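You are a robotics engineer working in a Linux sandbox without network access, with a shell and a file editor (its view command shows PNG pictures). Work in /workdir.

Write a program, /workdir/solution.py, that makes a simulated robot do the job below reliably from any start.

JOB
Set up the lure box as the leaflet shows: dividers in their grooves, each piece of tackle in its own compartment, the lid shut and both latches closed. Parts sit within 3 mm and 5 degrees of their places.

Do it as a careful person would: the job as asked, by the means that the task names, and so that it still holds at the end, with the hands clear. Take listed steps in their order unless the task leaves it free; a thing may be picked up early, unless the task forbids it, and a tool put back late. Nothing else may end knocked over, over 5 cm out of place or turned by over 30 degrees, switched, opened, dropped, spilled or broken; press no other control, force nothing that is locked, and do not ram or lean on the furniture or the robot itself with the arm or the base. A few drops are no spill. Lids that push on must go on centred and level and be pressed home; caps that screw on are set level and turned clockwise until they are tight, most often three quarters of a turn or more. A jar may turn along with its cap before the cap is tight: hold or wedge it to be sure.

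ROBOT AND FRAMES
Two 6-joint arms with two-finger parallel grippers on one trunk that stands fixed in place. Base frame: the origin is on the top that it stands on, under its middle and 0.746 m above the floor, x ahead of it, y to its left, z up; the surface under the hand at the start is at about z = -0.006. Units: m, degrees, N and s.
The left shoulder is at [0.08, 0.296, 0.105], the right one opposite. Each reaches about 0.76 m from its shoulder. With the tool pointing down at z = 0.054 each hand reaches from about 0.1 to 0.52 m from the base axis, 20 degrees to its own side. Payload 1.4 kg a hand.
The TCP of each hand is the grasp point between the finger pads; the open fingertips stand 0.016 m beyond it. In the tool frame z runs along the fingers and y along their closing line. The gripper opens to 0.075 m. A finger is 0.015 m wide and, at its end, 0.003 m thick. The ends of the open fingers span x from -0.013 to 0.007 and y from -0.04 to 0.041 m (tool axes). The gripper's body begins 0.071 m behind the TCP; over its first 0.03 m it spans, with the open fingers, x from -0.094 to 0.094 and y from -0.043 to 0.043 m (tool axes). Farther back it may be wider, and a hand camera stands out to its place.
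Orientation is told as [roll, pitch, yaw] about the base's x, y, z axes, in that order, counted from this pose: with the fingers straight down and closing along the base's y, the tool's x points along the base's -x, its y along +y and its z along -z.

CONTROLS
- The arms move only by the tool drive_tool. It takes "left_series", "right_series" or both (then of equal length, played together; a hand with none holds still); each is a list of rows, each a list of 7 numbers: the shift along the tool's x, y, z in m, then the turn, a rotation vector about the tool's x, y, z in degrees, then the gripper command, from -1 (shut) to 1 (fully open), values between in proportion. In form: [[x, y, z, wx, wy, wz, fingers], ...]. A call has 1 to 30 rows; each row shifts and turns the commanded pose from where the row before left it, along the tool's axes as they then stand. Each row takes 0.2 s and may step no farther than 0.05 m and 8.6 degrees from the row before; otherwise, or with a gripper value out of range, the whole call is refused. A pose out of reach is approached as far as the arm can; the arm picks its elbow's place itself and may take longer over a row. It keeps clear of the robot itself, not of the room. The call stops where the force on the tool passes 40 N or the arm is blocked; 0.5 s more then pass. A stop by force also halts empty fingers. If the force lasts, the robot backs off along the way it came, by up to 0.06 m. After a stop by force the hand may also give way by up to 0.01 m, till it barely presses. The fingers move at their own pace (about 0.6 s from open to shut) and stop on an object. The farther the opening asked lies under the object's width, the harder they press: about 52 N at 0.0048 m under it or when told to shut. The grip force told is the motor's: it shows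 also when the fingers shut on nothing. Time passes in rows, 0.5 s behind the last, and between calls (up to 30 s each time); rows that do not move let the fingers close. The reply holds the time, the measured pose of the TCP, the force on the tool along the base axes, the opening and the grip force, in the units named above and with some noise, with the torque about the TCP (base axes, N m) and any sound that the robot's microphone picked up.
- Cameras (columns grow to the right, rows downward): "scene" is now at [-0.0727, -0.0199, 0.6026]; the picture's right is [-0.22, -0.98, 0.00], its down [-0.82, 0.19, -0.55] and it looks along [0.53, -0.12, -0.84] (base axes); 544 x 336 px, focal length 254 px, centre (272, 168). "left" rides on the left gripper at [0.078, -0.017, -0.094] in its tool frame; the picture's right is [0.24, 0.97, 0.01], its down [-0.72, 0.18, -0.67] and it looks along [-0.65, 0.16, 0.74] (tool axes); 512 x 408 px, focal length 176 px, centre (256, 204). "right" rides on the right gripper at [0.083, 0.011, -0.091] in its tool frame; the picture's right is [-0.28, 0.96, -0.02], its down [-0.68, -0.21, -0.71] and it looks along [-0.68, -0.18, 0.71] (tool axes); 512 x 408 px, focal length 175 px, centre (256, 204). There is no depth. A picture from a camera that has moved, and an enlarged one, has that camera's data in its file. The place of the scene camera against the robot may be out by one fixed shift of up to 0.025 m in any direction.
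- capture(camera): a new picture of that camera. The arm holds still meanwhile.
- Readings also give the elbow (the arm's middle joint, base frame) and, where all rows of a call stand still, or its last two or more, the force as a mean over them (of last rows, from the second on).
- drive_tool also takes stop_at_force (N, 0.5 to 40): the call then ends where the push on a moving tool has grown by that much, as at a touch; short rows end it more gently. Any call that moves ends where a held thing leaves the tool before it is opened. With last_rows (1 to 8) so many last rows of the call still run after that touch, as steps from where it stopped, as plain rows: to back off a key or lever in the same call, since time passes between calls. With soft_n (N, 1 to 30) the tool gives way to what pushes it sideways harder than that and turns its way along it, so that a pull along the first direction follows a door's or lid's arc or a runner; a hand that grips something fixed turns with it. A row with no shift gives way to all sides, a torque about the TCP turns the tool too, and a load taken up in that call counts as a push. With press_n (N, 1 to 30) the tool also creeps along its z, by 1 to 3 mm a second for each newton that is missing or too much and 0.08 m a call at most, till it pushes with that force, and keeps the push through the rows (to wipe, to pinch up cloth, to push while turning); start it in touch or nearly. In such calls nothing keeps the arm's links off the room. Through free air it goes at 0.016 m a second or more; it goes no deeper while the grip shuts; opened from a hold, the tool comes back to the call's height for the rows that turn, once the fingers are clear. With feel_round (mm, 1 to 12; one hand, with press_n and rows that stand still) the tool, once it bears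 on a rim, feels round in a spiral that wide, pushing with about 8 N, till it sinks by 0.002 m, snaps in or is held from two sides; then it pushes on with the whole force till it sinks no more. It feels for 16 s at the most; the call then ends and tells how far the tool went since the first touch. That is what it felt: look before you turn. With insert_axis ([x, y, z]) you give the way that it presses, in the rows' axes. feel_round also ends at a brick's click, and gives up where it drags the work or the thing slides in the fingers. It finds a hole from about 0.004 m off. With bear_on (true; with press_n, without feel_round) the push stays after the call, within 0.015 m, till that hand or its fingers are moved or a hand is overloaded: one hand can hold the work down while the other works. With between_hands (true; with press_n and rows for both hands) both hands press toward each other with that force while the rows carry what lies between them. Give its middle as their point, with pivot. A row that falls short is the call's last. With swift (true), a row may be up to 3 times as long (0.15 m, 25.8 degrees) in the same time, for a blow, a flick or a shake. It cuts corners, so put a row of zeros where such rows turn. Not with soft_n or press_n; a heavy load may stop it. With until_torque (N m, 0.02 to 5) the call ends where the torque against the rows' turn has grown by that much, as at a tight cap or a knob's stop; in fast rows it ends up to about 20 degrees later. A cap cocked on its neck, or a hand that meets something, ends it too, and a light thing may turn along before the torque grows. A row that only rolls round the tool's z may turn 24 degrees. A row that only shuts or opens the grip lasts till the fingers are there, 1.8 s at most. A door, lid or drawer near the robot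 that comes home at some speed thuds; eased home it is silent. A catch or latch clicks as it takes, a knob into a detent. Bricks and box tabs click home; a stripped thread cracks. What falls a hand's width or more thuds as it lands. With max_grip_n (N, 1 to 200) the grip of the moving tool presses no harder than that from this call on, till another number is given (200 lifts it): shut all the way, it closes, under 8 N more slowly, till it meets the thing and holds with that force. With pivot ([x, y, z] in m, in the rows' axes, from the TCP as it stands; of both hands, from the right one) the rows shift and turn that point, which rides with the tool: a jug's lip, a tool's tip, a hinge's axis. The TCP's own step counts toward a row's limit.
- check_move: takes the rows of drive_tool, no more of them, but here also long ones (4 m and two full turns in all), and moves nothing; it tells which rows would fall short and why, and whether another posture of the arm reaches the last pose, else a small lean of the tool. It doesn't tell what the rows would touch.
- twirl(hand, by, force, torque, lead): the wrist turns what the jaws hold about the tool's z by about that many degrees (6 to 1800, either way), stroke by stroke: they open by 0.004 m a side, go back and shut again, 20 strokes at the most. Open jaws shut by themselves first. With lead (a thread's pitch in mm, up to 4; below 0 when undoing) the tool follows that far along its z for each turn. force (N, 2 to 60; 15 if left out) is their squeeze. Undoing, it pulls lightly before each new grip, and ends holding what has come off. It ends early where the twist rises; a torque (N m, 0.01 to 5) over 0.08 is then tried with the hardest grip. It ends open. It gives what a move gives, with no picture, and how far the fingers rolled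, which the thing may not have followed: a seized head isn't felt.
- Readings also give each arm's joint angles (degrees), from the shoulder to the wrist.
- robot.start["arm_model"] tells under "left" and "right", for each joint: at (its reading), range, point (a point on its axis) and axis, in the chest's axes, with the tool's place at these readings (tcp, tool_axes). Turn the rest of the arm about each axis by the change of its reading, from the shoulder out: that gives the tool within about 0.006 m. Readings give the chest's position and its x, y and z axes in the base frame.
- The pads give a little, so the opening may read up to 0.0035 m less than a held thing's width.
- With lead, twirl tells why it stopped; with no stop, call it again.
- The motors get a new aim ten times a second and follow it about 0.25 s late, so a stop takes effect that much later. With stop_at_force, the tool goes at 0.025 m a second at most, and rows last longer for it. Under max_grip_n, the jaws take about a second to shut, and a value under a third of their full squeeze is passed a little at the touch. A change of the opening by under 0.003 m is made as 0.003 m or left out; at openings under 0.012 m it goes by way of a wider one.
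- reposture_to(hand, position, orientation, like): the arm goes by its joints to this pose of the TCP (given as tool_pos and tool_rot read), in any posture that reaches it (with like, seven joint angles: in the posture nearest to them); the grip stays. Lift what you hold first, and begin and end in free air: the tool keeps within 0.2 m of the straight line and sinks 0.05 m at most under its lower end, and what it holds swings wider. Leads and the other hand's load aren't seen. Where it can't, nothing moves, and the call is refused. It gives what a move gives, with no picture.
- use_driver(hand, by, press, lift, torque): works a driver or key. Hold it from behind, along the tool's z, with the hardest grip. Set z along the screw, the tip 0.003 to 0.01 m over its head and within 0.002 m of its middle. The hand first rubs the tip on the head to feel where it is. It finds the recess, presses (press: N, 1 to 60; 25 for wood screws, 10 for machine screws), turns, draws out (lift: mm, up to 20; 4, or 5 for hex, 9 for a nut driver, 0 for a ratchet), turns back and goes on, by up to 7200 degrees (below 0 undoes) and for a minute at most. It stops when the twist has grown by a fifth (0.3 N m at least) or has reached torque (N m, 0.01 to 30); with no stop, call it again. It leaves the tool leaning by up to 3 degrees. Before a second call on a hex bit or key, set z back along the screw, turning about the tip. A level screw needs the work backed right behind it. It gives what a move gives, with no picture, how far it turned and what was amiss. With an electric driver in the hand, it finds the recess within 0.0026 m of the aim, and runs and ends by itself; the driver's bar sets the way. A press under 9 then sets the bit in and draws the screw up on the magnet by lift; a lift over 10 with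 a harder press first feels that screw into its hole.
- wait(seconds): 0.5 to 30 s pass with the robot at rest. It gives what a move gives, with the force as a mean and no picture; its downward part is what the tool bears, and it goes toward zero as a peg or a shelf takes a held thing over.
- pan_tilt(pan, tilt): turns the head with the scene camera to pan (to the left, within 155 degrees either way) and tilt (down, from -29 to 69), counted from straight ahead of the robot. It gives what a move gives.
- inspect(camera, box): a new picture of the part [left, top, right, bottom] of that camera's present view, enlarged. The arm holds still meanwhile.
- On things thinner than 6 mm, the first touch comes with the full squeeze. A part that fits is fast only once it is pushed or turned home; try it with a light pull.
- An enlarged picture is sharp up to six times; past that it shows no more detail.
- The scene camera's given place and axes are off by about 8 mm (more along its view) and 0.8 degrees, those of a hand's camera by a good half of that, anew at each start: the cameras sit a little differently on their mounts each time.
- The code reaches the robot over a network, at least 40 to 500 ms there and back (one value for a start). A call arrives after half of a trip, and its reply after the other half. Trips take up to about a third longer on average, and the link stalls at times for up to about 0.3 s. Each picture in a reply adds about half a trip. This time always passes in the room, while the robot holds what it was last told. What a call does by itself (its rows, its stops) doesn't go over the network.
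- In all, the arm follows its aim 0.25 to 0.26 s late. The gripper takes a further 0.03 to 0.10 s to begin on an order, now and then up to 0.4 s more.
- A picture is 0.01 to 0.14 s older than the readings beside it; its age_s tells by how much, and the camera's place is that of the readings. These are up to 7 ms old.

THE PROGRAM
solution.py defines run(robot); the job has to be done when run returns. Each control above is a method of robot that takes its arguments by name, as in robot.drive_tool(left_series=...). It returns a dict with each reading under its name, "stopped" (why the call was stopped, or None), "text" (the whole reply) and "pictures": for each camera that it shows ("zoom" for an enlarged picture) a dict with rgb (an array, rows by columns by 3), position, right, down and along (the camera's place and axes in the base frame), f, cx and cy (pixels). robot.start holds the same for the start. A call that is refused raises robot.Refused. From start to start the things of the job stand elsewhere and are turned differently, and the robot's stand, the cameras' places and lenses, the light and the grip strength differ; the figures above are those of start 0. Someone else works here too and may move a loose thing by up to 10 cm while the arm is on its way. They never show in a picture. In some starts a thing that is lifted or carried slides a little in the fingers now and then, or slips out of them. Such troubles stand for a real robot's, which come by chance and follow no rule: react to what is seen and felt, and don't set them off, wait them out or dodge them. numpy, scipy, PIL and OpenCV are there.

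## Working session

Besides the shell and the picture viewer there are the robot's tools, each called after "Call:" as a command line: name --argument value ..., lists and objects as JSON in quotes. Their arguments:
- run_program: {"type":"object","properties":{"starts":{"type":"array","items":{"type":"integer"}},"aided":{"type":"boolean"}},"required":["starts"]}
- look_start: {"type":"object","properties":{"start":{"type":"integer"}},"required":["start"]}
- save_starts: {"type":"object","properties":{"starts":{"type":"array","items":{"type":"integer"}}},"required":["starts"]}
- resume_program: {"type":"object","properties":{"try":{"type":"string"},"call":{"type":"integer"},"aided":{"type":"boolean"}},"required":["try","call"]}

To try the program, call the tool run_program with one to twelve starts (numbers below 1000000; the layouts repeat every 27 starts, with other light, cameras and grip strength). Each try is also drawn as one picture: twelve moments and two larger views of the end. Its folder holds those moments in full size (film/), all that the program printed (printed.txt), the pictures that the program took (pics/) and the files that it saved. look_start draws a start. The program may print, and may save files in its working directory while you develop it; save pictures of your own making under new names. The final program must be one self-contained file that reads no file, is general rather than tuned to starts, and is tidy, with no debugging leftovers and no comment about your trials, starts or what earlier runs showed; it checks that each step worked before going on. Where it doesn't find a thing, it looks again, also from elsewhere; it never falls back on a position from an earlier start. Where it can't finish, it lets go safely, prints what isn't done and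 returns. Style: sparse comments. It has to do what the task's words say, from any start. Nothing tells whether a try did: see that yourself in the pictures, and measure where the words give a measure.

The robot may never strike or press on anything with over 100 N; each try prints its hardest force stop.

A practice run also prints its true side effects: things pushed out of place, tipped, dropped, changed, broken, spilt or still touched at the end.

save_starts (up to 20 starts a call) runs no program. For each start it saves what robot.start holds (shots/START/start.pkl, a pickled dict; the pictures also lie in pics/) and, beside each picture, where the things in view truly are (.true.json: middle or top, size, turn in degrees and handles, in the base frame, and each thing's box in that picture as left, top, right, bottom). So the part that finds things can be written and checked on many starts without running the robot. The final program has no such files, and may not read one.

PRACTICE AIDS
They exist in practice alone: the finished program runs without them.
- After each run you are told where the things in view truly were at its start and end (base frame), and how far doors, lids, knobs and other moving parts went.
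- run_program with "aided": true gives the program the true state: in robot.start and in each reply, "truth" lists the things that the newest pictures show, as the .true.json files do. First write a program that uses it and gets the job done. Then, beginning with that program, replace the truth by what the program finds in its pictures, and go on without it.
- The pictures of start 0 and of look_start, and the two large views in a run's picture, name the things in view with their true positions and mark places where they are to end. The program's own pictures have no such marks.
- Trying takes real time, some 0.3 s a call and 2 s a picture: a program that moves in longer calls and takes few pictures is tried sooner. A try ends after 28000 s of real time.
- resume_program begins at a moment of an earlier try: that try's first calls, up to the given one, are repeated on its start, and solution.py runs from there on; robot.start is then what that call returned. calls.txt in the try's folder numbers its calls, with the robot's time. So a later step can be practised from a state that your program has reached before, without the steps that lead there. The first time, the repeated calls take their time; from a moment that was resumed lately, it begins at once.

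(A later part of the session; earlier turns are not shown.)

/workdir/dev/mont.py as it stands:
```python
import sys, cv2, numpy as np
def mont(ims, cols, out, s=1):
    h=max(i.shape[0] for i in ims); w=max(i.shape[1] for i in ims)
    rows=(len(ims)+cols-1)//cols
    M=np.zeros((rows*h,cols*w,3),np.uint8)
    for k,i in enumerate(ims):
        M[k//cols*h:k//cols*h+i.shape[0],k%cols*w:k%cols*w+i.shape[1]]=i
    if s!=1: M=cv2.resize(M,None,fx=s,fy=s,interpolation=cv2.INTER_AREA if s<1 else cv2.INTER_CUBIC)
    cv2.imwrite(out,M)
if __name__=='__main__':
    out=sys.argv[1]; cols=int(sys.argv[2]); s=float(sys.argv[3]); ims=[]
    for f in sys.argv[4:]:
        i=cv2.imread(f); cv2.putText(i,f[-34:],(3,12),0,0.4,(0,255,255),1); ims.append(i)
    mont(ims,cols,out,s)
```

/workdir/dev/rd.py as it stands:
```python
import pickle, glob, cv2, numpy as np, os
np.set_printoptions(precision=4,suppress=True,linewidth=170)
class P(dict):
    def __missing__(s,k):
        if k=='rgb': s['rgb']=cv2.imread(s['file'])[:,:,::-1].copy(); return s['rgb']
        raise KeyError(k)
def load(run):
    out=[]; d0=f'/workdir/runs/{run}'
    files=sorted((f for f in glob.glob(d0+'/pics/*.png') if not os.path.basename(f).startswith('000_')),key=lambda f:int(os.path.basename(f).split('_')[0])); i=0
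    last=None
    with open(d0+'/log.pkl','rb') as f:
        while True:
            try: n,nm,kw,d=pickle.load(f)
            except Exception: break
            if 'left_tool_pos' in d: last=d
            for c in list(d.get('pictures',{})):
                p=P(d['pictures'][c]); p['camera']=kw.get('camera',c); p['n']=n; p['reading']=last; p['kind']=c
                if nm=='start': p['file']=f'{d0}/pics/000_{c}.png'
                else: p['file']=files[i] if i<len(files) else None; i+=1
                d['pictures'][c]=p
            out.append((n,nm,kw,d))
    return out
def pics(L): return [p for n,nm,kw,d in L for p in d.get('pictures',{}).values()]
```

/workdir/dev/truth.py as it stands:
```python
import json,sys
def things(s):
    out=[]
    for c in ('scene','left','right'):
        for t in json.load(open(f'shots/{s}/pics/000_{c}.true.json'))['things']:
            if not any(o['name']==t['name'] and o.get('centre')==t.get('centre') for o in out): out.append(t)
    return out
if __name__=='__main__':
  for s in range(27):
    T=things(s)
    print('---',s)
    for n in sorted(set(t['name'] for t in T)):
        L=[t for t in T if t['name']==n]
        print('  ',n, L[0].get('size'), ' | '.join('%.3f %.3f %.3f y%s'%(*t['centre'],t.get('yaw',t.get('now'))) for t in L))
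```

```bash
cd /workdir && sed -n 301,600p dev/p8_job.py; cat dev/r10.py dev/r11.py dev/dbg.py dev/logwrap.py dev/mk.sh
```

```text
            thing.seat = inv(scene.B) @ T
            miss = gap(thing.place, thing.seat)
            thing.done = norm(miss[:2]) < within and miss[2] < within + 0.0008 and norm(miss[3:]) < rad(3)
        return quality > 0.25

    def let_go(self, thing, hold):
        arm, self.held = hold.arm, None
        arm.set_fingers(thing.width + 0.007)
        arm.glide(shifted(arm.T, 0.8 * hold.out), rest=2)

    def tool_for(self, thing, hold, T):
        """The tool's pose that has the held thing at T."""
        return grasp(thing, T, hold) @ inv(self.offset)

    def set_down(self, thing, hold, T):
        self.bring(thing, hold, T)
        hold.arm.glide(shifted(self.tool_for(thing, hold, T), -0.0005 * UP), step=0.005)
        self.let_go(thing, hold)
        thing.T = T

    def lower(self, arm, P):
        """Comes down to just above the pose P. Returns whether nothing was in the way."""
        arm.settle(shifted(P, 0.044 * UP), 0.0006, 6)
        log('hover', gap(P, arm.T)[:3] @ self.scene.B[:3, :3] * 1000)
        for height, step in ((0.031, 0.004), (0.014, 0.006), (0.003, 0.004)):
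            goal = shifted(P, height * UP)
            stopped = arm.glide(goal, step=step)
            log('down', height, stopped, gap(goal, arm.T)[:3] @ self.scene.B[:3, :3] * 1000, self.rig.reply[arm.side + '_wrist_force'])
            if not stopped and 0.003 < gap(goal, arm.T)[2] < 0.006:
                arm.settle(goal, 0.002, 1)
            if stopped or gap(goal, arm.T)[2] > 0.0035:
                return False
        return True

    def leave(self, thing, hold, P):
        """Sets the thing on the box's floor at the tool pose P, lets go and checks how it sits."""
        arm = hold.arm
        if isinstance(thing, Divider):
            for depth in (0.006, 0.012, 0.02):
                stopped = arm.glide(shifted(P, -depth * UP), step=0.004)
                log('home', gap(P, arm.T)[:3] @ self.scene.B[:3, :3] * 1000, self.rig.reply[arm.side + '_wrist_force'])
                if stopped or gap(P, arm.T)[2] < 0.0018:
                    break
            arm.glide(P, step=0.003)
        else:
            arm.settle(shifted(P, 0.0015 * UP), 0.0007, 7)
        log('set', gap(P, arm.T)[:3] @ self.scene.B[:3, :3] * 1000)
        self.let_go(thing, hold)
        thing.seat = thing.place
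        self.sight(thing, arm)

    def set_in(self, thing, hold):
        """Lowers the held thing into its place in the box."""
        scene, arm = self.scene, hold.arm
        for nudge in ([0, 0], [0, 0], [0, 0.0015], [0, -0.0015], [0.0012, 0], [-0.0012, 0], [0, 0.003], [0, -0.003]):
            if norm(gap(arm.T, shifted(grasp(thing, scene.B @ thing.place, hold), hold.out))[:3]) > 0.012:
                self.bring(thing, hold, scene.B @ thing.place)
            if self.sight_held(thing, hold):
                P = self.tool_for(thing, hold, scene.B @ pose([*nudge, 0]) @ thing.place)
                if self.lower(arm, P) and arm.has(thing):
                    return self.leave(thing, hold, P)
                arm.glide(shifted(P, hold.out), rest=2)
                self.keep(thing, arm)
        raise Trouble('the %s does not go into its place' % thing.name)

    def move_on(self, thing, legs, stop):
        """Takes the thing to its place in the box, or to a stop on the table."""
        _, first, last = legs[0]
        if self.held is not thing:
            if not self.take(thing, first):
                return
            if stop is None and thing in self.scene.tackle and thing.seat is not None and apart(thing.seat, thing.place) < 0.012:
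                P = self.tool_for(thing, first, self.scene.B @ thing.place)
                first.arm.glide(shifted(P, 0.004 * UP), step=0.004)
                return self.leave(thing, first, P)
            self.lift(thing, first)
        if stop is None:
            self.set_in(thing, last)
        else:
            self.set_down(thing, last, stop)

    def ends(self, thing):
        """The holds on a thing where it is, and those at its place."""
        scene = self.scene
        firsts = [self.hold] if self.held is thing else holds(scene, thing, scene.where(thing), thing.seat is not None)
        return firsts, holds(scene, thing, scene.B @ thing.place, True)

    def slide(self, body, goals, worth, spared=None):
        """Slides the box or the rack over the table, first clearing its way. Returns whether a slide was to be had."""
        scene, view = self.scene, self.look_over()
        movable = [t for t in scene.tackle if t is not spared and t.T is not None and top(holds(scene, t, t.T, False)) > 3]
        plan = best_slide(scene, body, goals, worth, view, movable)
        if plan is None:
            log('NO SLIDE', body)
            return False
        log('SLIDE', body, plan.merit, local(scene.pose_of(body), plan.goal), plan.hold[2:5], plan.hold.merit, [t.name for t in plan.in_the_way])
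        self.homes.setdefault(body, scene.pose_of(body))
        lane = [around(moved(T, OUTLINES[body])) for T in between(scene.pose_of(body), plan.goal, 4)]
        for thing in plan.in_the_way:
            _, legs, stop = stopover(scene, thing, *self.ends(thing), scene.free_spots(view, lane))
            if not legs:
                raise Trouble('the %s is in the way of the %s' % (thing.name, body))
            self.move_on(thing, legs, stop)
        handle, hold, arm = plan.handle, plan.hold, plan.hold.arm
        self.take(handle, hold)
        grip = inv(scene.pose_of(body)) @ grasp(handle, scene.where(handle), hold)
        arm.glide(*[T @ grip for T in between(scene.pose_of(body), plan.goal, 12)[1:]], step=0.005, rest=2)
        log('slid', local(plan.goal @ grip, arm.T), self.rig.reply[arm.side + '_wrist_force'])
        T = arm.T @ inv(grip)
        T = pose([*T[:2, 3], scene.z], rz(yaw_of(T)))
        if body == 'box':
            self.known.move_box(T)
            self.known.loosen_box(0.005, 3)
        else:
            scene.rack = T
        self.let_go(handle, hold)
        self.sight(handle, arm)
        log('after', local(plan.goal, scene.pose_of(body)))
        return True

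    def begin(self, stroke, styles, opening, skip):
        """Brings an arm to the start of a stroke. Returns the arm and the poses that follow."""
        found = strokes(self.scene, stroke, styles, opening, skip)
        if not found:
            raise Trouble('no arm reaches it')
        _, arm, style = found[0]
        log('stroke', stroke.__name__, found[0].merit, arm.side, style)
        self.use(arm)
        arm.opening = opening
        for _ in range(3):
            self.go(arm, stroke(self.scene.B, *style)[0])
            if not self.sight_box(self.rig.wide(arm.side)):
                self.find_box()
            first, *rest = stroke(self.scene.B, *style)
            if norm(gap(arm.T, first)[:3]) < 0.012:
                return arm, rest
        raise Trouble('the box does not stay put')

    # the steps

    def fit_divider(self, groove):
        scene, d = self.scene, self.fitted.get(groove)
        if d is None or d.slot is not None:
            if scene.rack is None and not self.locate(['rack']):
                raise Trouble('the dividers are not to be seen')
            place = pose([*groove, FLOOR])
            lasts = holds(scene, Divider(0), scene.B @ place, True)
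            d = max(scene.racked, key=lambda d: top(pairs(d, holds(scene, d, scene.where(d), False), lasts)))
            self.fitted[groove], d.place = d, place
        return self.stow(d)

    def stow(self, thing):
        """Brings a thing one step nearer to its place. Returns whether it is there."""
        scene = self.scene
        if thing.done:
            return True
        if self.held is not thing and scene.where(thing) is None and not self.locate([thing]):
            raise Trouble('the %s is not to be seen' % thing.name)
        firsts, lasts = self.ends(thing)
        legs, stop = pairs(thing, firsts, lasts), None
        merit = top(legs)
        log('plan', thing.name, top(firsts), top(lasts), merit)
        if merit < 5 and thing in scene.tackle and firsts and lasts:
            staged = stopover(scene, thing, firsts, lasts, scene.free_spots(self.look_over()))
            log('stopover', staged[0], staged[1] and staged[2][:3, 3])
            if staged[0] > merit + 2.5:
                merit, legs, stop = staged
        if merit < (2 if thing.slot is None else 6) and not self.held and self.make_room(thing, firsts, lasts, merit):
            return False
        if not legs:
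            raise Trouble('the %s is out of reach' % thing.name)
        self.move_on(thing, legs, stop)
        return thing.done

    def make_room(self, thing, firsts, lasts, merit):
        """Slides the rack or the box so that the thing and its place come within reach."""
        scene = self.scene
        body = 'rack' if thing.slot is not None and top(firsts) < top(lasts) else 'box'
        if body == 'rack':
            def ease(there):
                return min(top(pairs(d, holds(there, d, there.where(d), False), lasts)) for d in {scene.racked[0], scene.racked[-1]})
        else:
            upright = list(itertools.product(self.rig.able, TILTS[:3], [0]))
            boxed = thing.seat is not None
            styles = upright if boxed else styles_of(holds(scene.supposing(body, pose([9, 9, scene.z])), thing, scene.where(thing), False), 5)

            def ease(there):
                first = top(styles and holds(there, thing, there.where(thing), boxed, styles))
                return min(first, top(first > 0 and holds(there, thing, there.B @ thing.place, True, upright)))

        def worth(there):
            gained = ease(there)
            return gained if gained > max(merit, 0) + 3 else -np.inf

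        turns = range(-45, 46, 15) if body == 'rack' else (-20, 0, 20)
        return self.slide(body, poses_around(scene.pose_of(body), 0.15, 0.025, turns), worth, thing)

    def put_back(self, body):
        """Slides the box or the rack back to where it stood."""
        home = self.homes.get(body)
        if home is None or norm(gap(self.scene.pose_of(body), home) * [1, 1, 0, 0, 0, 0.1]) < 0.03:
            return True
        if not self.slide(body, poses_around(home, 0.01, 0.01, (-8, 0, 8)), lambda there: 10):
            raise Trouble('the way back is not free')
        return False

    def check_seats(self, things):
        """Looks at these things in the box once more, from above, and mends what has shifted."""
        scene, arm = self.scene, self.arms['right']
        self.use(arm)
        points = apply(scene.B, lattice(np.linspace(-0.13, 0.13, 6), [-0.07, 0, 0.07], [0.025]))
        self.go(arm, min(self.viewpoints(arm, points, 40, 1.0) or [arm.q],
                         key=lambda q: norm((arm.tool(q) @ self.known.mount[arm.side])[:3, 3] - scene.B[:3, 3] - 0.27 * UP)))
        wide = self.rig.wide(arm.side)
        if not self.sight_box(wide):
            self.find_box()
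            return False
        for thing in things:
            thing.done = self.sight_seat(thing, wide, 0.0022) and thing.done
        for thing in things:
            self.persist(self.stow, thing)
        return True

    def shut_lid(self):
        scene = self.scene
        arm, poses = self.begin(lid_stroke, lid_styles(), CAGE, ['lid', *LATCHES])
        arm.glide(*poses, step=0.008, rest=5)
        scene.lid = 0.0
        view = self.rig.wide(arm.side)
        if not (self.sight_box(view) and scene.lid_looks_shut(view)):
            scene.lid = LID_OPEN
        return scene.lid == 0

    def close_latch(self, x, presses):
        scene = self.scene
        if scene.latches[x] > 14:
            arm, poses = self.begin(latch_stroke, latch_styles(x, (25, 15, 5, -5), range(0, -181, -30)), 0, ['lid', x])
            arm.glide(poses[0], step=0.006)
            arm.settle(poses[0], 0.001, 2)
            arm.glide(*poses[1:], step=0.004)
        else:
            arm, (on_lid,) = self.begin(pinch_stroke, latch_styles(x, (12, 7, 2), (0, 180)), PINCH, ['lid', x])
            self.pinch(arm, on_lid, next(presses))
        wide = self.rig.wide(arm.side)
        latch = [[*apply(scene.B, [x, -0.098, 0.035]), 0.04]]
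        return self.sight_box(wide) and scene.sight_latch(x, self.rig.close_up(wide, latch)) and scene.latches[x] < 4

    def pinch(self, arm, on_lid, press):
        """Bears on the lid with one finger, so that the box stays put, and snaps the latch home with the other."""
        arm.glide(shifted(on_lid, 0.006 * UP), step=0.005)
        arm.settle(shifted(on_lid, 0.004 * UP), 0.001, 2)
        for depth in np.arange(0.008, 0.045, 0.004):
            if arm.glide(shifted(on_lid, -depth * UP), step=0.004, rest=2, start=shifted(on_lid, (0.004 - depth) * UP)):
                break
            log('press', depth, local(on_lid, arm.T), self.rig.reply[arm.side + '_wrist_force'])
            if self.rig.reply[arm.side + '_wrist_force'][2] > press:
                break
        self.rig.sounds.clear()
        for opening in np.arange(PINCH - 0.004, 0.022, -0.004):
            arm.set_fingers(opening, 45)
            log('pinch', arm.width, self.rig.reply[arm.side + '_grip_force'], self.rig.reply[arm.side + '_wrist_force'])
            if any('click' in sound for sound in self.rig.sounds):
                break
        inward = (PINCH - arm.width) / 2 * self.scene.B[:3, 1]
        arm.glide(shifted(on_lid, inward), shifted(on_lid, inward + 0.035 * UP), step=0.005)

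    def persist(self, step, *arguments, tries=12):
        """Repeats a step till it reports success."""
        for _ in range(tries):
            try:
                if step(*arguments):
                    return
                trouble = Trouble('it did not come right in %d tries' % tries)
            except Trouble as error:
                log('TROUBLE', error)
                trouble = error
        raise trouble

    def steps(self):
        yield 'find the box and the parts', self.survey
        for k, groove in enumerate(GROOVES, 1):
            yield 'fit divider %d' % k, self.fit_divider, groove
        yield 'check the dividers', self.check_seats, self.scene.dividers
        for thing in self.scene.tackle:
            yield 'stow the ' + thing.name, self.stow, thing
        yield 'put the box back', self.put_back, 'box'
        yield 'put the divider block back', self.put_back, 'rack'
        yield 'check the tackle', self.check_seats, self.scene.tackle
        yield 'shut the lid', self.shut_lid
        for side, x in zip(('left', 'right'), LATCHES):
            yield 'close the %s latch' % side, self.close_latch, x, itertools.chain((13, 21), itertools.repeat(29))


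def run(robot):
    import time; t0=time.time()
    robot = Logged(robot) if type(robot).__name__!='Replay' else robot; job=Job(robot); sc=job.scene; JOB.append(job); bad=[]
    try:
        job.raise_arms()
        for name,*step in job.steps():
            log('==',name)
            try: job.persist(*step,tries=9)
            except Trouble as e:
                log('FAILED',name,e); bad.append(name+': '+str(e))
                if job.held or len(bad)>2 or name.startswith('find'): break
        if not job.held:
            job.park(); job.rig.close_up(job.face(sc.B[:3,3]),job.box_outline())
    except Exception:
        import traceback; log(traceback.format_exc()); bad.append(traceback.format_exc()[-300:])
    print('BAD' if bad else 'OK',bad,round(time.time()-t0),round(time.process_time()),__import__('resource').getrusage(0).ru_maxrss//1000)
    job.rig.turn_head(120,0); job.rig.wide('right')
JOB=[]


def run(robot):
    import time; t0=time.time()
    robot = Logged(robot) if type(robot).__name__!='Replay' else robot; job=Job(robot); sc=job.scene; JOB.append(job); bad=[]
    try:
        job.raise_arms()
        for name,*step in [s for s in job.steps() if s[0].split()[0] in('find','shut','close')]:
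            log('==',name)
            try: job.persist(*step,tries=6)
            except Trouble as e:
                log('FAILED',name,e); bad.append(name+': '+str(e))
                if job.held or len(bad)>2 or name.startswith('find'): break
        if not job.held:
            job.park(); job.rig.close_up(job.face(sc.B[:3,3]),job.box_outline())
    except Exception:
        import traceback; log(traceback.format_exc()); bad.append(traceback.format_exc()[-300:])
    print('BAD' if bad else 'OK',bad,round(time.time()-t0),round(time.process_time()),__import__('resource').getrusage(0).ru_maxrss//1000)
    job.rig.turn_head(120,0); job.rig.wide('right')
JOB=[]


MM = np.array([1e3] * 3 + [57.3] * 3)
LOG = []


def local(A, B):
    D = inv(A) @ B
    return (np.r_[D[:3, 3], rotvec(D[:3, :3])] * MM).round(1)


def log(*a):
    text = ' '.join('%.3f' % x if isinstance(x, (float, np.floating)) else np.array2string(x, precision=3, suppress_small=True, max_line_width=300) if isinstance(x, np.ndarray) else str(x) for x in a)
    if LOG:
        LOG[0](text)


def true_pose(t):
    return pose([*t['centre'][:2], t['foot_top_z'][0]], rz(t['yaw']))


def check(job, thing, T):
    """estimate minus truth, in the box's axes"""
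    TT = getattr(job.rig.robot, 'seen_truth', None)
    if not isinstance(TT, dict) or 'box' not in TT:
        return ''
    word = thing.name.split()[-1]
    Bt = true_pose(TT['box']) @ pose([0, 0.0035, 0])
    B = job.scene.B
    c = apply(T, [0, 0, getattr(thing, 'height', 0.039) / 2])
    e = [(((c - B[:3, 3]) - (t['centre'] - Bt[:3, 3])) @ B[:3, :3] * 1e3, t) for t in TT['now'] if t['name'].endswith(word)]
    if not e:
        return 'truth: none'
    e, t = min(e, key=lambda a: norm(a[0]))
    return 'est-truth %s yaw %.1f tilt %s' % (e.round(1), wrap(yaw_of(T) - t['yaw'], 180 if thing.alike else 360) if word in ('divider', 'crankbait') else 0, t.get('tilt'))


class Logged:
    def __init__(self, robot):
        import pickle
        self._r, self.start, self.Refused, self.n = robot, robot.start, robot.Refused, 0
        self._f = open('log.pkl', 'wb'); self._p = pickle; self.seen_truth = {}; self.t = 0
        self._put('start', {}, robot.start)
        out = open('out.txt', 'w')
        LOG[:] = [lambda text: (out.write('%d %.0f %s\n' % (self.n, self.t, text)), out.flush())]

    def _put(self, name, kw, r):
        d = dict(r); self.last_text = r.get('text', '')
        self.t = d.get('time_s', self.t)
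        if d.get('truth') and d.get('pictures'):
            self.seen_truth['now'] = (d['truth'] if name == 'capture' and self.moved else d['truth'] + self.seen_truth.get('now', []))
            self.moved = False
            for t in d['truth']:
                if t['name'] == 'lure box': self.seen_truth['box'] = t
        if name == 'drive_tool': self.moved = True
        if d.get('heard'): log('HEARD', d['heard'])
        if d.get('stopped'): log('STOPPED', d['stopped'])
        d['pictures'] = {k: {a: b for a, b in v.items() if a != 'rgb'} for k, v in r.get('pictures', {}).items()}
        self._p.dump((self.n, name, kw, d), self._f); self._f.flush()

    def note(self, name, **kw):
        self._p.dump((self.n, 'note:' + name, kw, {}), self._f); self._f.flush()

    def __getattr__(self, name):
        def call(**kw):
            self.n += 1
            r = getattr(self._r, name)(**kw)
            self._put(name, kw, r)
            return r
        return call
#!/bin/sh
cd /workdir; cat dev/p[0-9]_*.py dev/dbg.py dev/logwrap.py dev/$1.py > solution.py; python3 -m pyflakes solution.py 2>/dev/null; python3 -c "import solution"
```

```bash
cd /workdir && for s in 111 114 121; do echo "=== $s"; awk '/== shut/{p=1} p' runs/030_start$s/out.txt | cut -c1-170 | head -60; done; cat dev/v.py dev/rp.py dev/snap.py
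```

```text
=== 111
49 80 == shut the lid
49 80 stroke lid_stroke 9.632 right (0.112, 10, 20, 0, -30)
50 89 go right [18. 21. 67. 71. 24. 67.] 14 None
51 89 box right 0.491 [-0.6  0.5 -0.5  0.   0.  -0.3]
54 107 HEARD thud
55 107 box right 0.542 [0.6 0.7 0.2 0.  0.  0.5]
55 107 lid 27 [-0.355 -0.277 -0.138] [0.409 0.461 0.581]
55 107 == close the left latch
55 107 stroke latch_stroke -11.774 right (-0.075, -5, 0, 20)
56 107 BARRED right hand would fall short: row 7, 8 (row 7: the arm would meet the robot's body; short by 0.012 m and 4.0 degrees; no clear posture reaches the last pose 
56 107 go right [ -9. -19. 144.  74. -10.  41.] 2 it would meet the robot
57 107 BARRED right hand would fall short: row 7, 8 (row 7: the arm would meet the robot's body; short by 0.012 m and 4.0 degrees; no clear posture reaches the last pose 
57 107 go right [ -9. -19. 144.  74. -10.  41.] 2 it would meet the robot
58 107 BARRED right hand would fall short: row 7, 8 (row 7: the arm would meet the robot's body; short by 0.012 m and 4.0 degrees; no clear posture reaches the last pose 
58 107 go right [ -9. -19. 144.  74. -10.  41.] 2 it would meet the robot
59 107 BARRED right hand would fall short: row 7, 8 (row 7: the arm would meet the robot's body; short by 0.012 m and 4.0 degrees; no clear posture reaches the last pose 
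59 107 go right [ -9. -19. 144.  74. -10.  41.] 2 it would meet the robot
60 107 BARRED right hand would fall short: row 7, 8 (row 7: the arm would meet the robot's body; short by 0.012 m and 4.0 degrees; no clear posture reaches the last pose 
60 107 go right [ -9. -19. 144.  74. -10.  41.] 2 it would meet the robot
61 107 BARRED right hand would fall short: row 7, 8 (row 7: the arm would meet the robot's body; short by 0.012 m and 4.0 degrees; no clear posture reaches the last pose 
61 107 go right [ -9. -19. 144.  74. -10.  41.] 2 it would meet the robot
61 107 TROUBLE there is no free way for the right arm
61 107 stroke latch_stroke -11.774 right (-0.075, -5, 0, 20)
62 107 BARRED right hand would fall short: row 7, 8 (row 7: the arm would meet the robot's body; short by 0.012 m and 4.0 degrees; no clear posture reaches the last pose 
62 107 go right [ -9. -19. 144.  74. -10.  41.] 2 it would meet the robot
63 107 BARRED right hand would fall short: row 7, 8 (row 7: the arm would meet the robot's body; short by 0.012 m and 4.0 degrees; no clear posture reaches the last pose 
63 107 go right [ -9. -19. 144.  74. -10.  41.] 2 it would meet the robot
64 107 BARRED right hand would fall short: row 7, 8 (row 7: the arm would meet the robot's body; short by 0.012 m and 4.0 degrees; no clear posture reaches the last pose 
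64 107 go right [ -9. -19. 144.  74. -10.  41.] 2 it would meet the robot
65 107 BARRED right hand would fall short: row 7, 8 (row 7: the arm would meet the robot's body; short by 0.012 m and 4.0 degrees; no clear posture reaches the last pose 
65 107 go right [ -9. -19. 144.  74. -10.  41.] 2 it would meet the robot
66 107 BARRED right hand would fall short: row 7, 8 (row 7: the arm would meet the robot's body; short by 0.012 m and 4.0 degrees; no clear posture reaches the last pose 
66 107 go right [ -9. -19. 144.  74. -10.  41.] 2 it would meet the robot
67 107 BARRED right hand would fall short: row 7, 8 (row 7: the arm would meet the robot's body; short by 0.012 m and 4.0 degrees; no clear posture reaches the last pose 
67 107 go right [ -9. -19. 144.  74. -10.  41.] 2 it would meet the robot
67 107 TROUBLE there is no free way for the right arm
67 107 stroke latch_stroke -11.774 right (-0.075, -5, 0, 20)
68 107 BARRED right hand would fall short: row 7, 8 (row 7: the arm would meet the robot's body; short by 0.012 m and 4.0 degrees; no clear posture reaches the last pose 
68 107 go right [ -9. -19. 144.  74. -10.  41.] 2 it would meet the robot
69 107 BARRED right hand would fall short: row 7, 8 (row 7: the arm would meet the robot's body; short by 0.012 m and 4.0 degrees; no clear posture reaches the last pose 
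69 107 go right [ -9. -19. 144.  74. -10.  41.] 2 it would meet the robot
70 107 BARRED right hand would fall short: row 7, 8 (row 7: the arm would meet the robot's body; short by 0.012 m and 4.0 degrees; no clear posture reaches the last pose 
70 107 go right [ -9. -19. 144.  74. -10.  41.] 2 it would meet the robot
71 107 BARRED right hand would fall short: row 7, 8 (row 7: the arm would meet the robot's body; short by 0.012 m and 4.0 degrees; no clear posture reaches the last pose 
71 107 go right [ -9. -19. 144.  74. -10.  41.] 2 it would meet the robot
72 107 BARRED right hand would fall short: row 7, 8 (row 7: the arm would meet the robot's body; short by 0.012 m and 4.0 degrees; no clear posture reaches the last pose 
72 107 go right [ -9. -19. 144.  74. -10.  41.] 2 it would meet the robot
73 107 BARRED right hand would fall short: row 7, 8 (row 7: the arm would meet the robot's body; short by 0.012 m and 4.0 degrees; no clear posture reaches the last pose 
73 107 go right [ -9. -19. 144.  74. -10.  41.] 2 it would meet the robot
73 107 TROUBLE there is no free way for the right arm
73 107 stroke latch_stroke -11.774 right (-0.075, -5, 0, 20)
74 107 BARRED right hand would fall short: row 7, 8 (row 7: the arm would meet the robot's body; short by 0.012 m and 4.0 degrees; no clear posture reaches the last pose 
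74 107 go right [ -9. -19. 144.  74. -10.  41.] 2 it would meet the robot
75 107 BARRED right hand would fall short: row 7, 8 (row 7: the arm would meet the robot's body; short by 0.012 m and 4.0 degrees; no clear posture reaches the last pose 
75 107 go right [ -9. -19. 144.  74. -10.  41.] 2 it would meet the robot
76 107 BARRED right hand would fall short: row 7, 8 (row 7: the arm would meet the robot's body; short by 0.012 m and 4.0 degrees; no clear posture reaches the last pose 
76 107 go right [ -9. -19. 144.  74. -10.  41.] 2 it would meet the robot
77 107 BARRED right hand would fall short: row 7, 8 (row 7: the arm would meet the robot's body; short by 0.012 m and 4.0 degrees; no clear posture reaches the last pose 
77 107 go right [ -9. -19. 144.  74. -10.  41.] 2 it would meet the robot
78 107 BARRED right hand would fall short: row 7, 8 (row 7: the arm would meet the robot's body; short by 0.012 m and 4.0 degrees; no clear posture reaches the last pose 
=== 114
50 80 == shut the lid
50 80 stroke lid_stroke 4.900 left (-0.044, -20, 5, 0, -45)
52 92 go right [-125.    0.   65.   75.    0.    0.] 2 None
53 95 go left [-39.   5.  81.  79.  14. -30.] 2 None
55 95 cal 0.655
56 101 go left [-90.   5. 104.  72. -48.  20.] 2 None
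58 101 cal 0.599
59 105 go left [-59.  -5.  98.  50.  -3. 100.] 2 None
61 105 cal 0.647
62 112 go left [-35. -19. 112.  62.  17. -77.] 2 None
64 112 cal 0.656
65 116 go left [-65.  12.  93.  29.   9. -85.] 2 None
67 116 cal 0.580
68 120 go left [-72. -10. 114.  35. -25. -62.] 2 None
70 120 cal 0.567
71 127 go left [-70.  19.  83.  63. -31. 109.] 2 None
73 127 cal 0.640
74 133 go left [-36.   6. 104.  50.  24.  -5.] 2 None
76 133 cal 0.646
77 139 go left [-20.  29.  60.  57.  37.  14.] 20 None
78 139 box left 0.541 [ 0.2 -2.1  0.   0.   0.  -0. ]
80 154 HEARD thud
82 158 box left 0.376 [0. 0. 0. 0. 0. 0.]
82 158 box left 0.412 [ 4.6  4.9 -0.   0.   0.   0.2]
82 158 lid 51 [-0.292  0.035  0.277] [0.28  0.693 0.919]
82 158 == close the left latch
82 158 stroke latch_stroke 16.260 right (-0.075, 25, 0, 0)
83 163 go left [-12. -15.  70.  70.   0.   0.] 2 None
84 170 go right [ 40. -36. 150.  42.   1.  94.] 2 None
85 170 box right 0.512 [-2.5  0.3 -0.1  0.   0.  -0.2]
90 184 box right 0.540 [-1.6  0.  -0.   0.   0.   0. ]
91 184 latch -0.075 13 0.517
91 184 stroke pinch_stroke 21.259 right (-0.075, 12, 0, 0)
92 187 go right [ 39.  -8. 122.  55.   0.  93.] 2 None
93 187 box right 0.626 [ 0.7 -1.1  0.1  0.   0.  -0.1]
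95 192 press 0.008 [ 1.4  2.7  0.4 -1.   0.5 -0.1] [-1.7, -0.3, 9.4]
96 194 press 0.012 [ 1.4  5.1  1.6 -1.7  0.6 -0.1] [-1.5, -0.3, 11.3]
97 195 press 0.016 [ 1.8 12.1  3.7 -3.5  0.7  0.3] [0.9, -2.8, 12.8]
98 197 press 0.020 [ 2.5 15.4  5.  -4.5  0.8  0.2] [0.0, -2.8, 12.1]
99 199 press 0.024 [ 2.5 15.2  5.2 -4.5  0.8  0.1] [0.1, -2.9, 16.1]
100 200 pinch 0.041 0.500 [0.3, -2.6, 14.7]
102 202 pinch 0.039 7.700 [-0.4, -3.5, 12.8]
104 204 pinch 0.035 10.600 [1.0, -2.9, 13.7]
105 205 HEARD click
106 207 pinch 0.031 9.600 [-1.8, -2.7, 12.9]
108 212 box right 0.055 [0. 0. 0. 0. 0. 0.]
108 212 box right 0.231 [0. 0. 0. 0. 0. 0.]
108 212 stroke pinch_stroke 21.259 right (-0.075, 12, 0, 0)
109 214 go right [ 39.  -9. 122.  55.   0.  93.] 2 None
110 214 box right 0.214 [0. 0. 0. 0. 0. 0.]
110 214 box right 0.229 [0. 0. 0. 0. 0. 0.]
120 228 TROUBLE the lure box is not to be seen
120 228 stroke pinch_stroke 21.259 right (-0.075, 12, 0, 0)
121 230 go right [ 39.  -9. 122.  55.   0.  93.] 2 None
122 230 box right 0.044 [0. 0. 0. 0. 0. 0.]
122 230 box right 0.228 [0. 0. 0. 0. 0. 0.]
132 244 TROUBLE the lure box is not to be seen
132 244 stroke pinch_stroke 21.259 right (-0.075, 12, 0, 0)
133 247 go right [ 39.  -9. 122.  55.   0.  93.] 2 None
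134 247 box right 0.129 [0. 0. 0. 0. 0. 0.]
=== 121
59 77 == shut the lid
59 77 stroke lid_stroke 9.205 right (-0.112, 10, 20, 0, 30)
61 89 go right [ -0.  28.  66.  76. -29.  93.] 17 None
62 89 box right 0.413 [ 0.7 -0.1 -0.1  0.   0.   0.1]
64 103 HEARD thud
66 107 box right 0.061 [0. 0. 0. 0. 0. 0.]
66 107 box right 0.157 [0. 0. 0. 0. 0. 0.]
66 107 stroke lid_stroke 9.199 right (-0.112, 10, 20, 0, 30)
67 115 go right [ -0.  28.  66.  76. -29.  93.] 16 None
68 115 box right 0.046 [0. 0. 0. 0. 0. 0.]
68 115 box right 0.077 [0. 0. 0. 0. 0. 0.]
78 127 TROUBLE the lure box is not to be seen
78 127 stroke lid_stroke 9.199 right (-0.112, 10, 20, 0, 30)
79 131 go right [ -0.  28.  66.  76. -29.  93.] 2 None
80 131 box right 0.028 [0. 0. 0. 0. 0. 0.]
80 131 box right 0.084 [0. 0. 0. 0. 0. 0.]
90 144 TROUBLE the lure box is not to be seen
90 144 stroke lid_stroke 9.199 right (-0.112, 10, 20, 0, 30)
91 148 go right [ -0.  28.  66.  76. -29.  93.] 2 None
92 148 box right 0.038 [0. 0. 0. 0. 0. 0.]
92 148 box right 0.084 [0. 0. 0. 0. 0. 0.]
102 161 TROUBLE the lure box is not to be seen
102 161 stroke lid_stroke 9.199 right (-0.112, 10, 20, 0, 30)
103 165 go right [ -0.  28.  66.  76. -29.  93.] 2 None
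104 165 box right 0.027 [0. 0. 0. 0. 0. 0.]
104 165 box right 0.084 [0. 0. 0. 0. 0. 0.]
114 178 TROUBLE the lure box is not to be seen
114 178 stroke lid_stroke 9.199 right (-0.112, 10, 20, 0, 30)
115 182 go right [ -0.  28.  66.  76. -29.  93.] 2 None
116 182 box right 0.061 [0. 0. 0. 0. 0. 0.]
116 182 box right 0.084 [0. 0. 0. 0. 0. 0.]
126 195 TROUBLE the lure box is not to be seen
126 195 FAILED shut the lid the lure box is not to be seen
126 195 == close the left latch
126 195 stroke latch_stroke 12.608 right (-0.075, 15, -150, 0)
130 205 go right [ 73. -26. 142.  61.  14. -45.] 13 None
131 205 box right 0.092 [0. 0. 0. 0. 0. 0.]
131 205 box right 0.092 [0. 0. 0. 0. 0. 0.]
141 217 TROUBLE the lure box is not to be seen
141 217 stroke latch_stroke 12.608 right (-0.075, 15, -150, 0)
143 220 go right [ 73. -26. 142.  61.  14. -45.] 2 None
144 220 box right 0.092 [0. 0. 0. 0. 0. 0.]
144 220 box right 0.092 [0. 0. 0. 0. 0. 0.]
154 233 TROUBLE the lure box is not to be seen
154 233 stroke latch_stroke 12.608 right (-0.075, 15, -150, 0)
156 235 go right [ 73. -26. 142.  61.  14. -45.] 2 None
157 235 box right 0.090 [0. 0. 0. 0. 0. 0.]
157 235 box right 0.093 [0. 0. 0. 0. 0. 0.]
167 248 TROUBLE the lure box is not to be seen
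167 248 stroke latch_stroke 12.608 right (-0.075, 15, -150, 0)
169 250 go right [ 73. -26. 142.  61.  14. -45.] 2 None
170 250 box right 0.092 [0. 0. 0. 0. 0. 0.]
170 250 box right 0.092 [0. 0. 0. 0. 0. 0.]
180 263 TROUBLE the lure box is not to be seen
180 263 stroke latch_stroke 12.608 right (-0.075, 15, -150, 0)
182 266 go right [ 73. -26. 142.  61.  14. -45.] 2 None
183 266 box right 0.091 [0. 0. 0. 0. 0. 0.]
183 266 box right 0.092 [0. 0. 0. 0. 0. 0.]
193 278 TROUBLE the lure box is not to be seen
193 278 stroke latch_stroke 12.608 right (-0.075, 15, -150, 0)
"""v.py run call... : the pictures of these calls"""
import sys
from rd import *
def sheet(ims,w=480,h=380,per=3):
    out=[]
    for im in ims:
        k=min(w/im.shape[1],h/im.shape[0]); im=cv2.resize(im,None,fx=k,fy=k,interpolation=cv2.INTER_AREA); out.append(cv2.copyMakeBorder(im,0,h+1-im.shape[0],0,w+1-im.shape[1],0))
    out+=[out[0]*0]*(-len(out)%per if len(out)>per else 0)
    cv2.imwrite('/tmp/a.png',np.vstack([np.hstack(out[i:i+per]) for i in range(0,len(out),per)]))
if __name__=='__main__':
    ims=[]
    for a in sys.argv[1:]:
        if '_' in a: P={p['n']:p for p in pics(load(a))}; continue
        im=cv2.imread(P[int(a)]['file']); im=(255*(im/255)**.75).astype('u1'); cv2.putText(im,a,(5,20),0,.6,(255,0,255),2); ims.append(im)
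    sheet(ims)
"""replay a run with its own solution.py; draw outline fits made at the given call numbers"""
import sys,os,importlib.util,io,contextlib
from lib import Replay,show,mont,cv2,np,draw_shape
def replay(run,hook,until):
    spec=importlib.util.spec_from_file_location('sol',f'/workdir/runs/{run}/solution.py'); S=importlib.util.module_from_spec(spec); spec.loader.exec_module(S)
    R=Replay(run); R.L=R.L[:until+2]; R.__dict__.update(seen_truth=None,last_text=''); hook(S,R)
    try:
        with contextlib.redirect_stdout(io.StringIO()): S.run(R)
    except Replay.End: pass
    return S,R,S.JOB[0]
if __name__=='__main__':
    calls=[int(a) for a in sys.argv[2:]]; ims=[]
    def hook(S,R):
        old=S.match
        def match(views,parts,T,sigma,screens=(),pivot=(0,0,0)):
            T1,q=old(views,parts,T,sigma,screens,pivot)
            if R.L[R.i][0] in calls:
                for v in views:
                    im=show(v)
                    for s,at in parts: draw_shape(im,v,s,T@at,screens,(255,0,0)); draw_shape(im,v,s,T1@at,screens,(0,255,0))
                    cv2.putText(im,'%d q%.2f'%(R.L[R.i][0],q),(5,20),0,.6,(255,0,255),2); k=min(480/im.shape[1],380/im.shape[0]); im=cv2.resize(im,None,fx=k,fy=k,interpolation=cv2.INTER_AREA)
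                    ims.append(cv2.copyMakeBorder(im,0,381-im.shape[0],0,481-im.shape[1],0))
            return T1,q
        S.match=match
    replay(sys.argv[1],hook,max(calls))
    ims=ims[:9]; ims+=[ims[0]*0]*(-len(ims)%3 if len(ims)>3 else 0)
    cv2.imwrite('/tmp/a.png',np.vstack([np.hstack(ims[i:i+3]) for i in range(0,len(ims),3)]))
"""snap.py run... : replays runs with their own code, pickles the Job at the entry of chosen methods.
snaps(run, method) then yields (call, job, args) made of the PRESENT code, wired to the logged replies."""
import sys,io,types,pickle,importlib.util,contextlib
import lib
from lib import *
METHODS='sight sight_held stow locate check_seats shut_lid close_latch recover keep survey fit_divider look_into'.split()
class Pk(pickle.Pickler):
    def persistent_id(s,o):
        if isinstance(o,(types.FunctionType,Replay,types.GeneratorType,itertools.chain)) or type(o).__name__ in('View','Shape'): return 'x'
        if isinstance(o,np.ndarray) and o.size>1e5: return 'x'
class Un(pickle.Unpickler):
    def persistent_load(s,i): return None
    def find_class(s,m,n): return getattr(lib,n) if m=='sol' else super().find_class(m,n)
class Truthful(Replay):
    last_text=''
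    @property
    def seen_truth(s):
        now=[]; k=s.i
        while k>0 and not(now and s.L[k][1]=='drive_tool'): now+=(s.L[k][3].get('truth') or [])*bool(s.L[k][3].get('pictures')); k-=1
        return dict(now=now,**{'box':t for t in now if t['name']=='lure box'})
def make(run,until=1100):
    spec=importlib.util.spec_from_file_location('sol',f'/workdir/runs/{run}/solution.py'); S=importlib.util.module_from_spec(spec); sys.modules['sol']=S; spec.loader.exec_module(S)
    R=Replay(run); R.L=R.L[:until]; R.__dict__.update(seen_truth=None,last_text=''); out=[]
    for m in METHODS:
        def new(self,*a,m=m,old=getattr(S.Job,m,None)):
            f=io.BytesIO(); Pk(f).dump((self,a)); out.append((m,R.i,f.getvalue()))
            for e in R.L[1:max(1,R.i-30)]:
                for p in e[3].get('pictures',{}).values(): p.pop('rgb',0)
            return old(self,*a)
        setattr(S.Job,m,new)
    try:
        with contextlib.redirect_stdout(io.StringIO()): S.run(R)
    except Replay.End: pass
    pickle.dump(out,open(f'/workdir/runs/{run}/snaps.pkl','wb')); print(run,R.i,len(R.L),len(out))
def snaps(run,method,lo=0,hi=1e9):
    if not os.path.exists(f'/workdir/runs/{run}/snaps.pkl'): make(run)
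    R=Truthful(run); fresh={t.name:t for t in tackle_list()}
    for m,i,b in pickle.load(open(f'/workdir/runs/{run}/snaps.pkl','rb')):
        if m==method and lo<=i<=hi:
            job,a=Un(io.BytesIO(b)).load(); R.i=i; job.rig.robot=R; job.rig.lenses=dict(R.start['pictures'])
            for t in job.scene.tackle: t.__dict__.update(fresh[t.name].__dict__)
            yield i,job,a
def watch(ims,keep=lambda:True):
    """draws every outline fit into ims"""
    old=lib.match
    def match(views,parts,T,sigma,screens=(),pivot=(0,0,0)):
        T1,q=old(views,parts,T,sigma,screens,pivot)
        for v in views if keep() else []:
            im=show(v)
            for s,at in parts: draw_shape(im,v,s,T@at,screens,(255,0,0)); draw_shape(im,v,s,T1@at,screens,(0,255,0))
            cv2.putText(im,'q%.2f'%q,(5,20),0,.6,(255,0,255),2); ims.append(im)
        return T1,q
    lib.match=match
if __name__=='__main__':
    from multiprocessing import Pool
    with Pool(2,maxtasksperchild=1) as P: P.map(make,sys.argv[1:],1)
```

```bash
cd /workdir/dev && python3 v.py 030_start114 93 108 112 030_start121 62 66 70 && awk '/== close the right/{p=1} p' ../runs/030_start111/out.txt | cut -c1-170 | head -30; cat lib.py rd.py
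```

```text
91 107 == close the right latch
91 107 stroke latch_stroke 11.007 right (0.075, 25, -30, -10)
93 126 go right [-62. -23. 146.  52. -26.  23.] 10 None
94 126 box right 0.448 [ 0.3 -1.3 -0.   0.   0.   0.2]
101 142 box right 0.379 [0. 0. 0. 0. 0. 0.]
101 142 box right 0.389 [0. 0. 0. 0. 0. 0.]
101 142 stroke latch_stroke 10.371 right (0.075, 25, -30, -10)
103 147 go right [-62. -23. 146.  51. -26.  22.] 12 None
104 147 box right 0.444 [1.3 2.3 0.  0.  0.  0. ]
109 160 box right 0.396 [0. 0. 0. 0. 0. 0.]
109 160 box right 0.396 [0. 0. 0. 0. 0. 0.]
109 160 stroke latch_stroke 11.962 right (0.075, 15, -30, 0)
110 164 go right [-50. -14. 137.  57. -15.  31.] 11 None
111 164 box right 0.363 [0. 0. 0. 0. 0. 0.]
111 164 box right 0.362 [0. 0. 0. 0. 0. 0.]
121 177 TROUBLE the lure box is not to be seen
121 177 stroke latch_stroke 11.962 right (0.075, 15, -30, 0)
122 180 go right [-50. -14. 137.  57. -15.  31.] 2 None
123 180 box right 0.370 [0. 0. 0. 0. 0. 0.]
123 180 box right 0.371 [0. 0. 0. 0. 0. 0.]
133 193 TROUBLE the lure box is not to be seen
133 193 stroke latch_stroke 11.962 right (0.075, 15, -30, 0)
134 196 go right [-50. -14. 137.  57. -15.  31.] 2 None
135 196 box right 0.368 [0. 0. 0. 0. 0. 0.]
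135 196 box right 0.369 [0. 0. 0. 0. 0. 0.]
145 210 TROUBLE the lure box is not to be seen
145 210 stroke latch_stroke 11.962 right (0.075, 15, -30, 0)
146 212 go right [-50. -14. 137.  57. -15.  31.] 2 None
147 212 box right 0.361 [0. 0. 0. 0. 0. 0.]
147 212 box right 0.361 [0. 0. 0. 0. 0. 0.]
from scipy.optimize import least_squares
import glob,sys
sys.path.insert(0,'/workdir/dev')
from rd import *
from mont import mont
import truth
exec(compile(''.join(open(f).read() for f in sorted(glob.glob('/workdir/dev/p[0-9]*_*.py'))+['/workdir/dev/dbg.py']),'parts','exec'))

def rect(v,o,a,b,ra,rb,s=5000,gamma=0.6):
    A,Bb=np.meshgrid(np.arange(ra[0],ra[1],1/s),np.arange(rb[1],rb[0],-1/s))
    im=(255*(sample(v.rgb,v.project(np.array(o)+A[...,None]*np.array(a)+Bb[...,None]*np.array(b)))[:,:,::-1]/255)**gamma).astype('u1').copy()
    st=0.01 if s<9000 else 0.005
    for i in range(int(np.ceil(ra[0]/st)),int(ra[1]/st)+1):
        x=int(round((i*st-ra[0])*s)); cv2.putText(im,'%d'%round(i*st*1e3),(x-8,10),0,0.35,(0,0,255))
        for j in range(int(np.ceil(rb[0]/st)),int(rb[1]/st)+1):
            y=int(round((rb[1]-j*st)*s)); cv2.circle(im,(x,y),1,(0,255,255),-1); cv2.putText(im,'%d'%round(j*st*1e3),(0,y+3),0,0.35,(0,0,255))
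    return im

def plot(series,w=400,h=220,title=''):
    im=np.full((h,w,3),255,np.uint8); X=np.concatenate([s[0] for s in series]); Y=np.concatenate([s[1] for s in series])
    x0,x1,y0,y1=X.min(),X.max()+1e-9,Y.min(),Y.max()+1e-9; f=lambda x,y:(int(40+(x-x0)/(x1-x0)*(w-50)),int(h-18-(y-y0)/(y1-y0)*(h-36)))
    if y0<0<y1: cv2.line(im,f(x0,0),f(x1,0),(200,200,200))
    for s,c in zip(series,[(255,0,0),(0,0,255),(0,150,0),(0,150,200),(200,0,200),(0,0,0)]*9):
        for a in zip(*s): cv2.circle(im,f(*a),2,c,-1)
    for t,p in (('%.2f'%y0,(0,h-18)),('%.2f'%y1,(0,22)),('%.2f'%x0,(40,h-3)),('%.2f'%x1,(w-45,h-3)),(title,(60,11))): cv2.putText(im,t,p,0,0.38,(0,0,0))
    return im


class Replay:
    """feeds a logged run's replies back in order"""
    class Refused(Exception): pass
    class End(Exception): pass
    def __init__(s,run,strict=True):
        s.L=[e for e in load(run) if not e[1].startswith('note:')]; s.start=s.L[0][3]; s.i=0; s.strict=strict
    def note(s,*a,**k): pass
    def __getattr__(s,name):
        def call(**kw):
            s.i+=1
            if s.i>=len(s.L): raise s.End()
            n,nm,k,d=s.L[s.i]
            if nm!=name: raise s.End(f'call {n}: logged {nm}, asked {name}')
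            return d
        return call

def views_of(run):
    """every picture of a run as a View, with the uncalibrated rig"""
    R=Replay(run); rig=Rig(R); out=[]
    for n,nm,kw,d in R.L[1:]:
        rig.call(nm,**kw)
        for c,p in d.get('pictures',{}).items():
            v=rig.view(p['camera'],p); v.n=n; v.truth=d.get('truth'); v.call=nm; out.append(v)
    return rig,out

def show(v,hid=True):
    im=v.rgb[:,:,::-1].clip(0,255).astype('u1').copy()
    if hid: cv2.drawContours(im,cv2.findContours(v.hidden,cv2.RETR_LIST,cv2.CHAIN_APPROX_NONE)[0],-1,(0,255,255),1)
    return im

class Still:
    def __init__(s,n): s.start=pickle.load(open(f'/workdir/shots/{n}/start.pkl','rb'))
STARTS=sorted(int(s) for s in os.listdir('/workdir/shots'))
def true_box(T):
    t=[t for t in T if t['name']=='lure box']
    return pose([*t[0]['centre'][:2],t[0]['foot_top_z'][0]],rz(t[0]['yaw']))@pose([0,0.002,0]) if t else None
def start_view(n,cam='scene'):
    rig=Rig(Still(n)); return rig,rig.view(cam,rig.lenses[cam])
def draw_block(im,v,b,col=(0,255,255)):
    C=corners(b); ok=apply(inv(v.T),C)[:,2]>0.01; uv=v.project(C)
    for i in range(8):
        for j in range(i):
            if bin(i^j).count('1')==1 and ok[i] and ok[j]: cv2.line(im,tuple((uv[i]*16).astype(int)),tuple((uv[j]*16).astype(int)),col,1,cv2.LINE_AA,4)

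def calibrated_job(run,count=8):
    """survey by replay, then feed the logged hand close-ups of the box to the filter"""
    import io,contextlib
    R=Replay(run); job=Job(R); rig=job.rig; k=0; job.cal_views=[]
    with contextlib.redirect_stdout(io.StringIO()):
        while R.L[R.i+1][1]=='drive_tool': rig.call('drive_tool')
        job.survey()
    while k<count and R.i+1<len(R.L):
        n,nm,kw,d=R.L[R.i+1]; rig.call(nm,**kw)
        if kw.get('camera')=='right':
            v=rig.view('right',list(d['pictures'].values())[0]); job.cal_views.append(v)
            if R.L[R.i+1][1]!='inspect': k+=job.known.learn_box(v,box_bands,(0.025,0.015,0.012,0.008)[min(k,3)])>0.4
    job.overview.T=job.known.camera(job.overview)
    return job

def more_views(job):
    """go on through the log, yielding (call number, view, truth)"""
    R=job.rig.robot; white={}
    while R.i+1<len(R.L):
        n,nm,kw,d=R.L[R.i+1]; job.rig.call(nm,**kw)
        for p in d.get('pictures',{}).values():
            c=p['camera']; v=job.rig.view(c,p); v.call=nm; v.n=n; v.truth=d.get('truth'); yield v
def true_pose(t): return pose([*t['centre'][:2],t['foot_top_z'][0]],rz(t['yaw']))
def draw_shape(im,v,shape,T,screens=(),col=(0,0,255)):
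    for p in v.project(apply(T,shape.seen(v,T,screens)[0])): cv2.circle(im,tuple(np.round(p*16).astype(int)),10,col,-1,cv2.LINE_AA,4)
MM=np.array([1e3]*3+[57.3]*3)
def local(A,B): D=inv(A)@B; return (np.r_[D[:3,3],rotvec(D[:3,:3])]*MM).round(1)

LAYOUTS=pickle.load(open('/workdir/dev/layouts.pkl','rb'))
def fake_job(n):
    """a Job whose scene holds the true layout"""
    job=Job(Still(n)); o=LAYOUTS[n]; sc=job.scene; job.known.rough_box=o['B']; z=o['B'][2,3]
    job.arms['right'].calibrated=True
    for a in job.arms.values(): a.links=a.read=a.parked.copy()
    flat=lambda P:pose([*P[:2,3],z],P[:3,:3]); it=list(o['items'])
    for t in sc.tackle:
        k=[i for i,(nm,P) in enumerate(it) if nm==t.name or (nm.split()[-1]==t.name.split()[-1]!='tub')]
        if k: t.T=flat(it.pop(k[0])[1])
    D=[flat(P) for nm,P in it if nm=='divider']; ax=D[0][:3,0]; D.sort(key=lambda P:P[:3,3]@ax)
    sc.rack=pose(np.mean([P[:3,3] for P in D],0),D[0][:3,:3]); sc.dividers=sc.dividers[:len(D)]
    for d,P in zip(sc.dividers,D): d.slot=inv(sc.rack)@pose(P[:3,3]+SLOT_FLOOR*UP,sc.rack[:3,:3])
    def free_spots(view,reserved=()):
        P = lattice(np.arange(0.1, 0.6, 0.02), np.arange(-0.6, 0.4, 0.02), [z]); Lc=apply(inv(sc.B),P); P=P[(abs(Lc[:,0])<.45)&(Lc[:,1]<.3)&(Lc[:,1]>-.3)]
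        room = Solids(sc.blocks() + FRAME + [block(sc.B, BOX * [-1, -1, 0], BOX + [0, 0.11, 0]),*reserved]).distances(P).min(0)
        return P[room>.05],room[room>.05]
    sc.free_spots=free_spots
    return job
import pickle, glob, cv2, numpy as np, os
np.set_printoptions(precision=4,suppress=True,linewidth=170)
class P(dict):
    def __missing__(s,k):
        if k=='rgb': s['rgb']=cv2.imread(s['file'])[:,:,::-1].copy(); return s['rgb']
        raise KeyError(k)
def load(run):
    out=[]; d0=f'/workdir/runs/{run}'
    files=sorted((f for f in glob.glob(d0+'/pics/*.png') if not os.path.basename(f).startswith('000_')),key=lambda f:int(os.path.basename(f).split('_')[0])); i=0
    last=None
    with open(d0+'/log.pkl','rb') as f:
        while True:
            try: n,nm,kw,d=pickle.load(f)
            except Exception: break
            if 'left_tool_pos' in d: last=d
            for c in list(d.get('pictures',{})):
                p=P(d['pictures'][c]); p['camera']=kw.get('camera',c); p['n']=n; p['reading']=last; p['kind']=c
                if nm=='start': p['file']=f'{d0}/pics/000_{c}.png'
                else: p['file']=files[i] if i<len(files) else None; i+=1
                d['pictures'][c]=p
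            out.append((n,nm,kw,d))
    return out
def pics(L): return [p for n,nm,kw,d in L for p in d.get('pictures',{}).values()]
```

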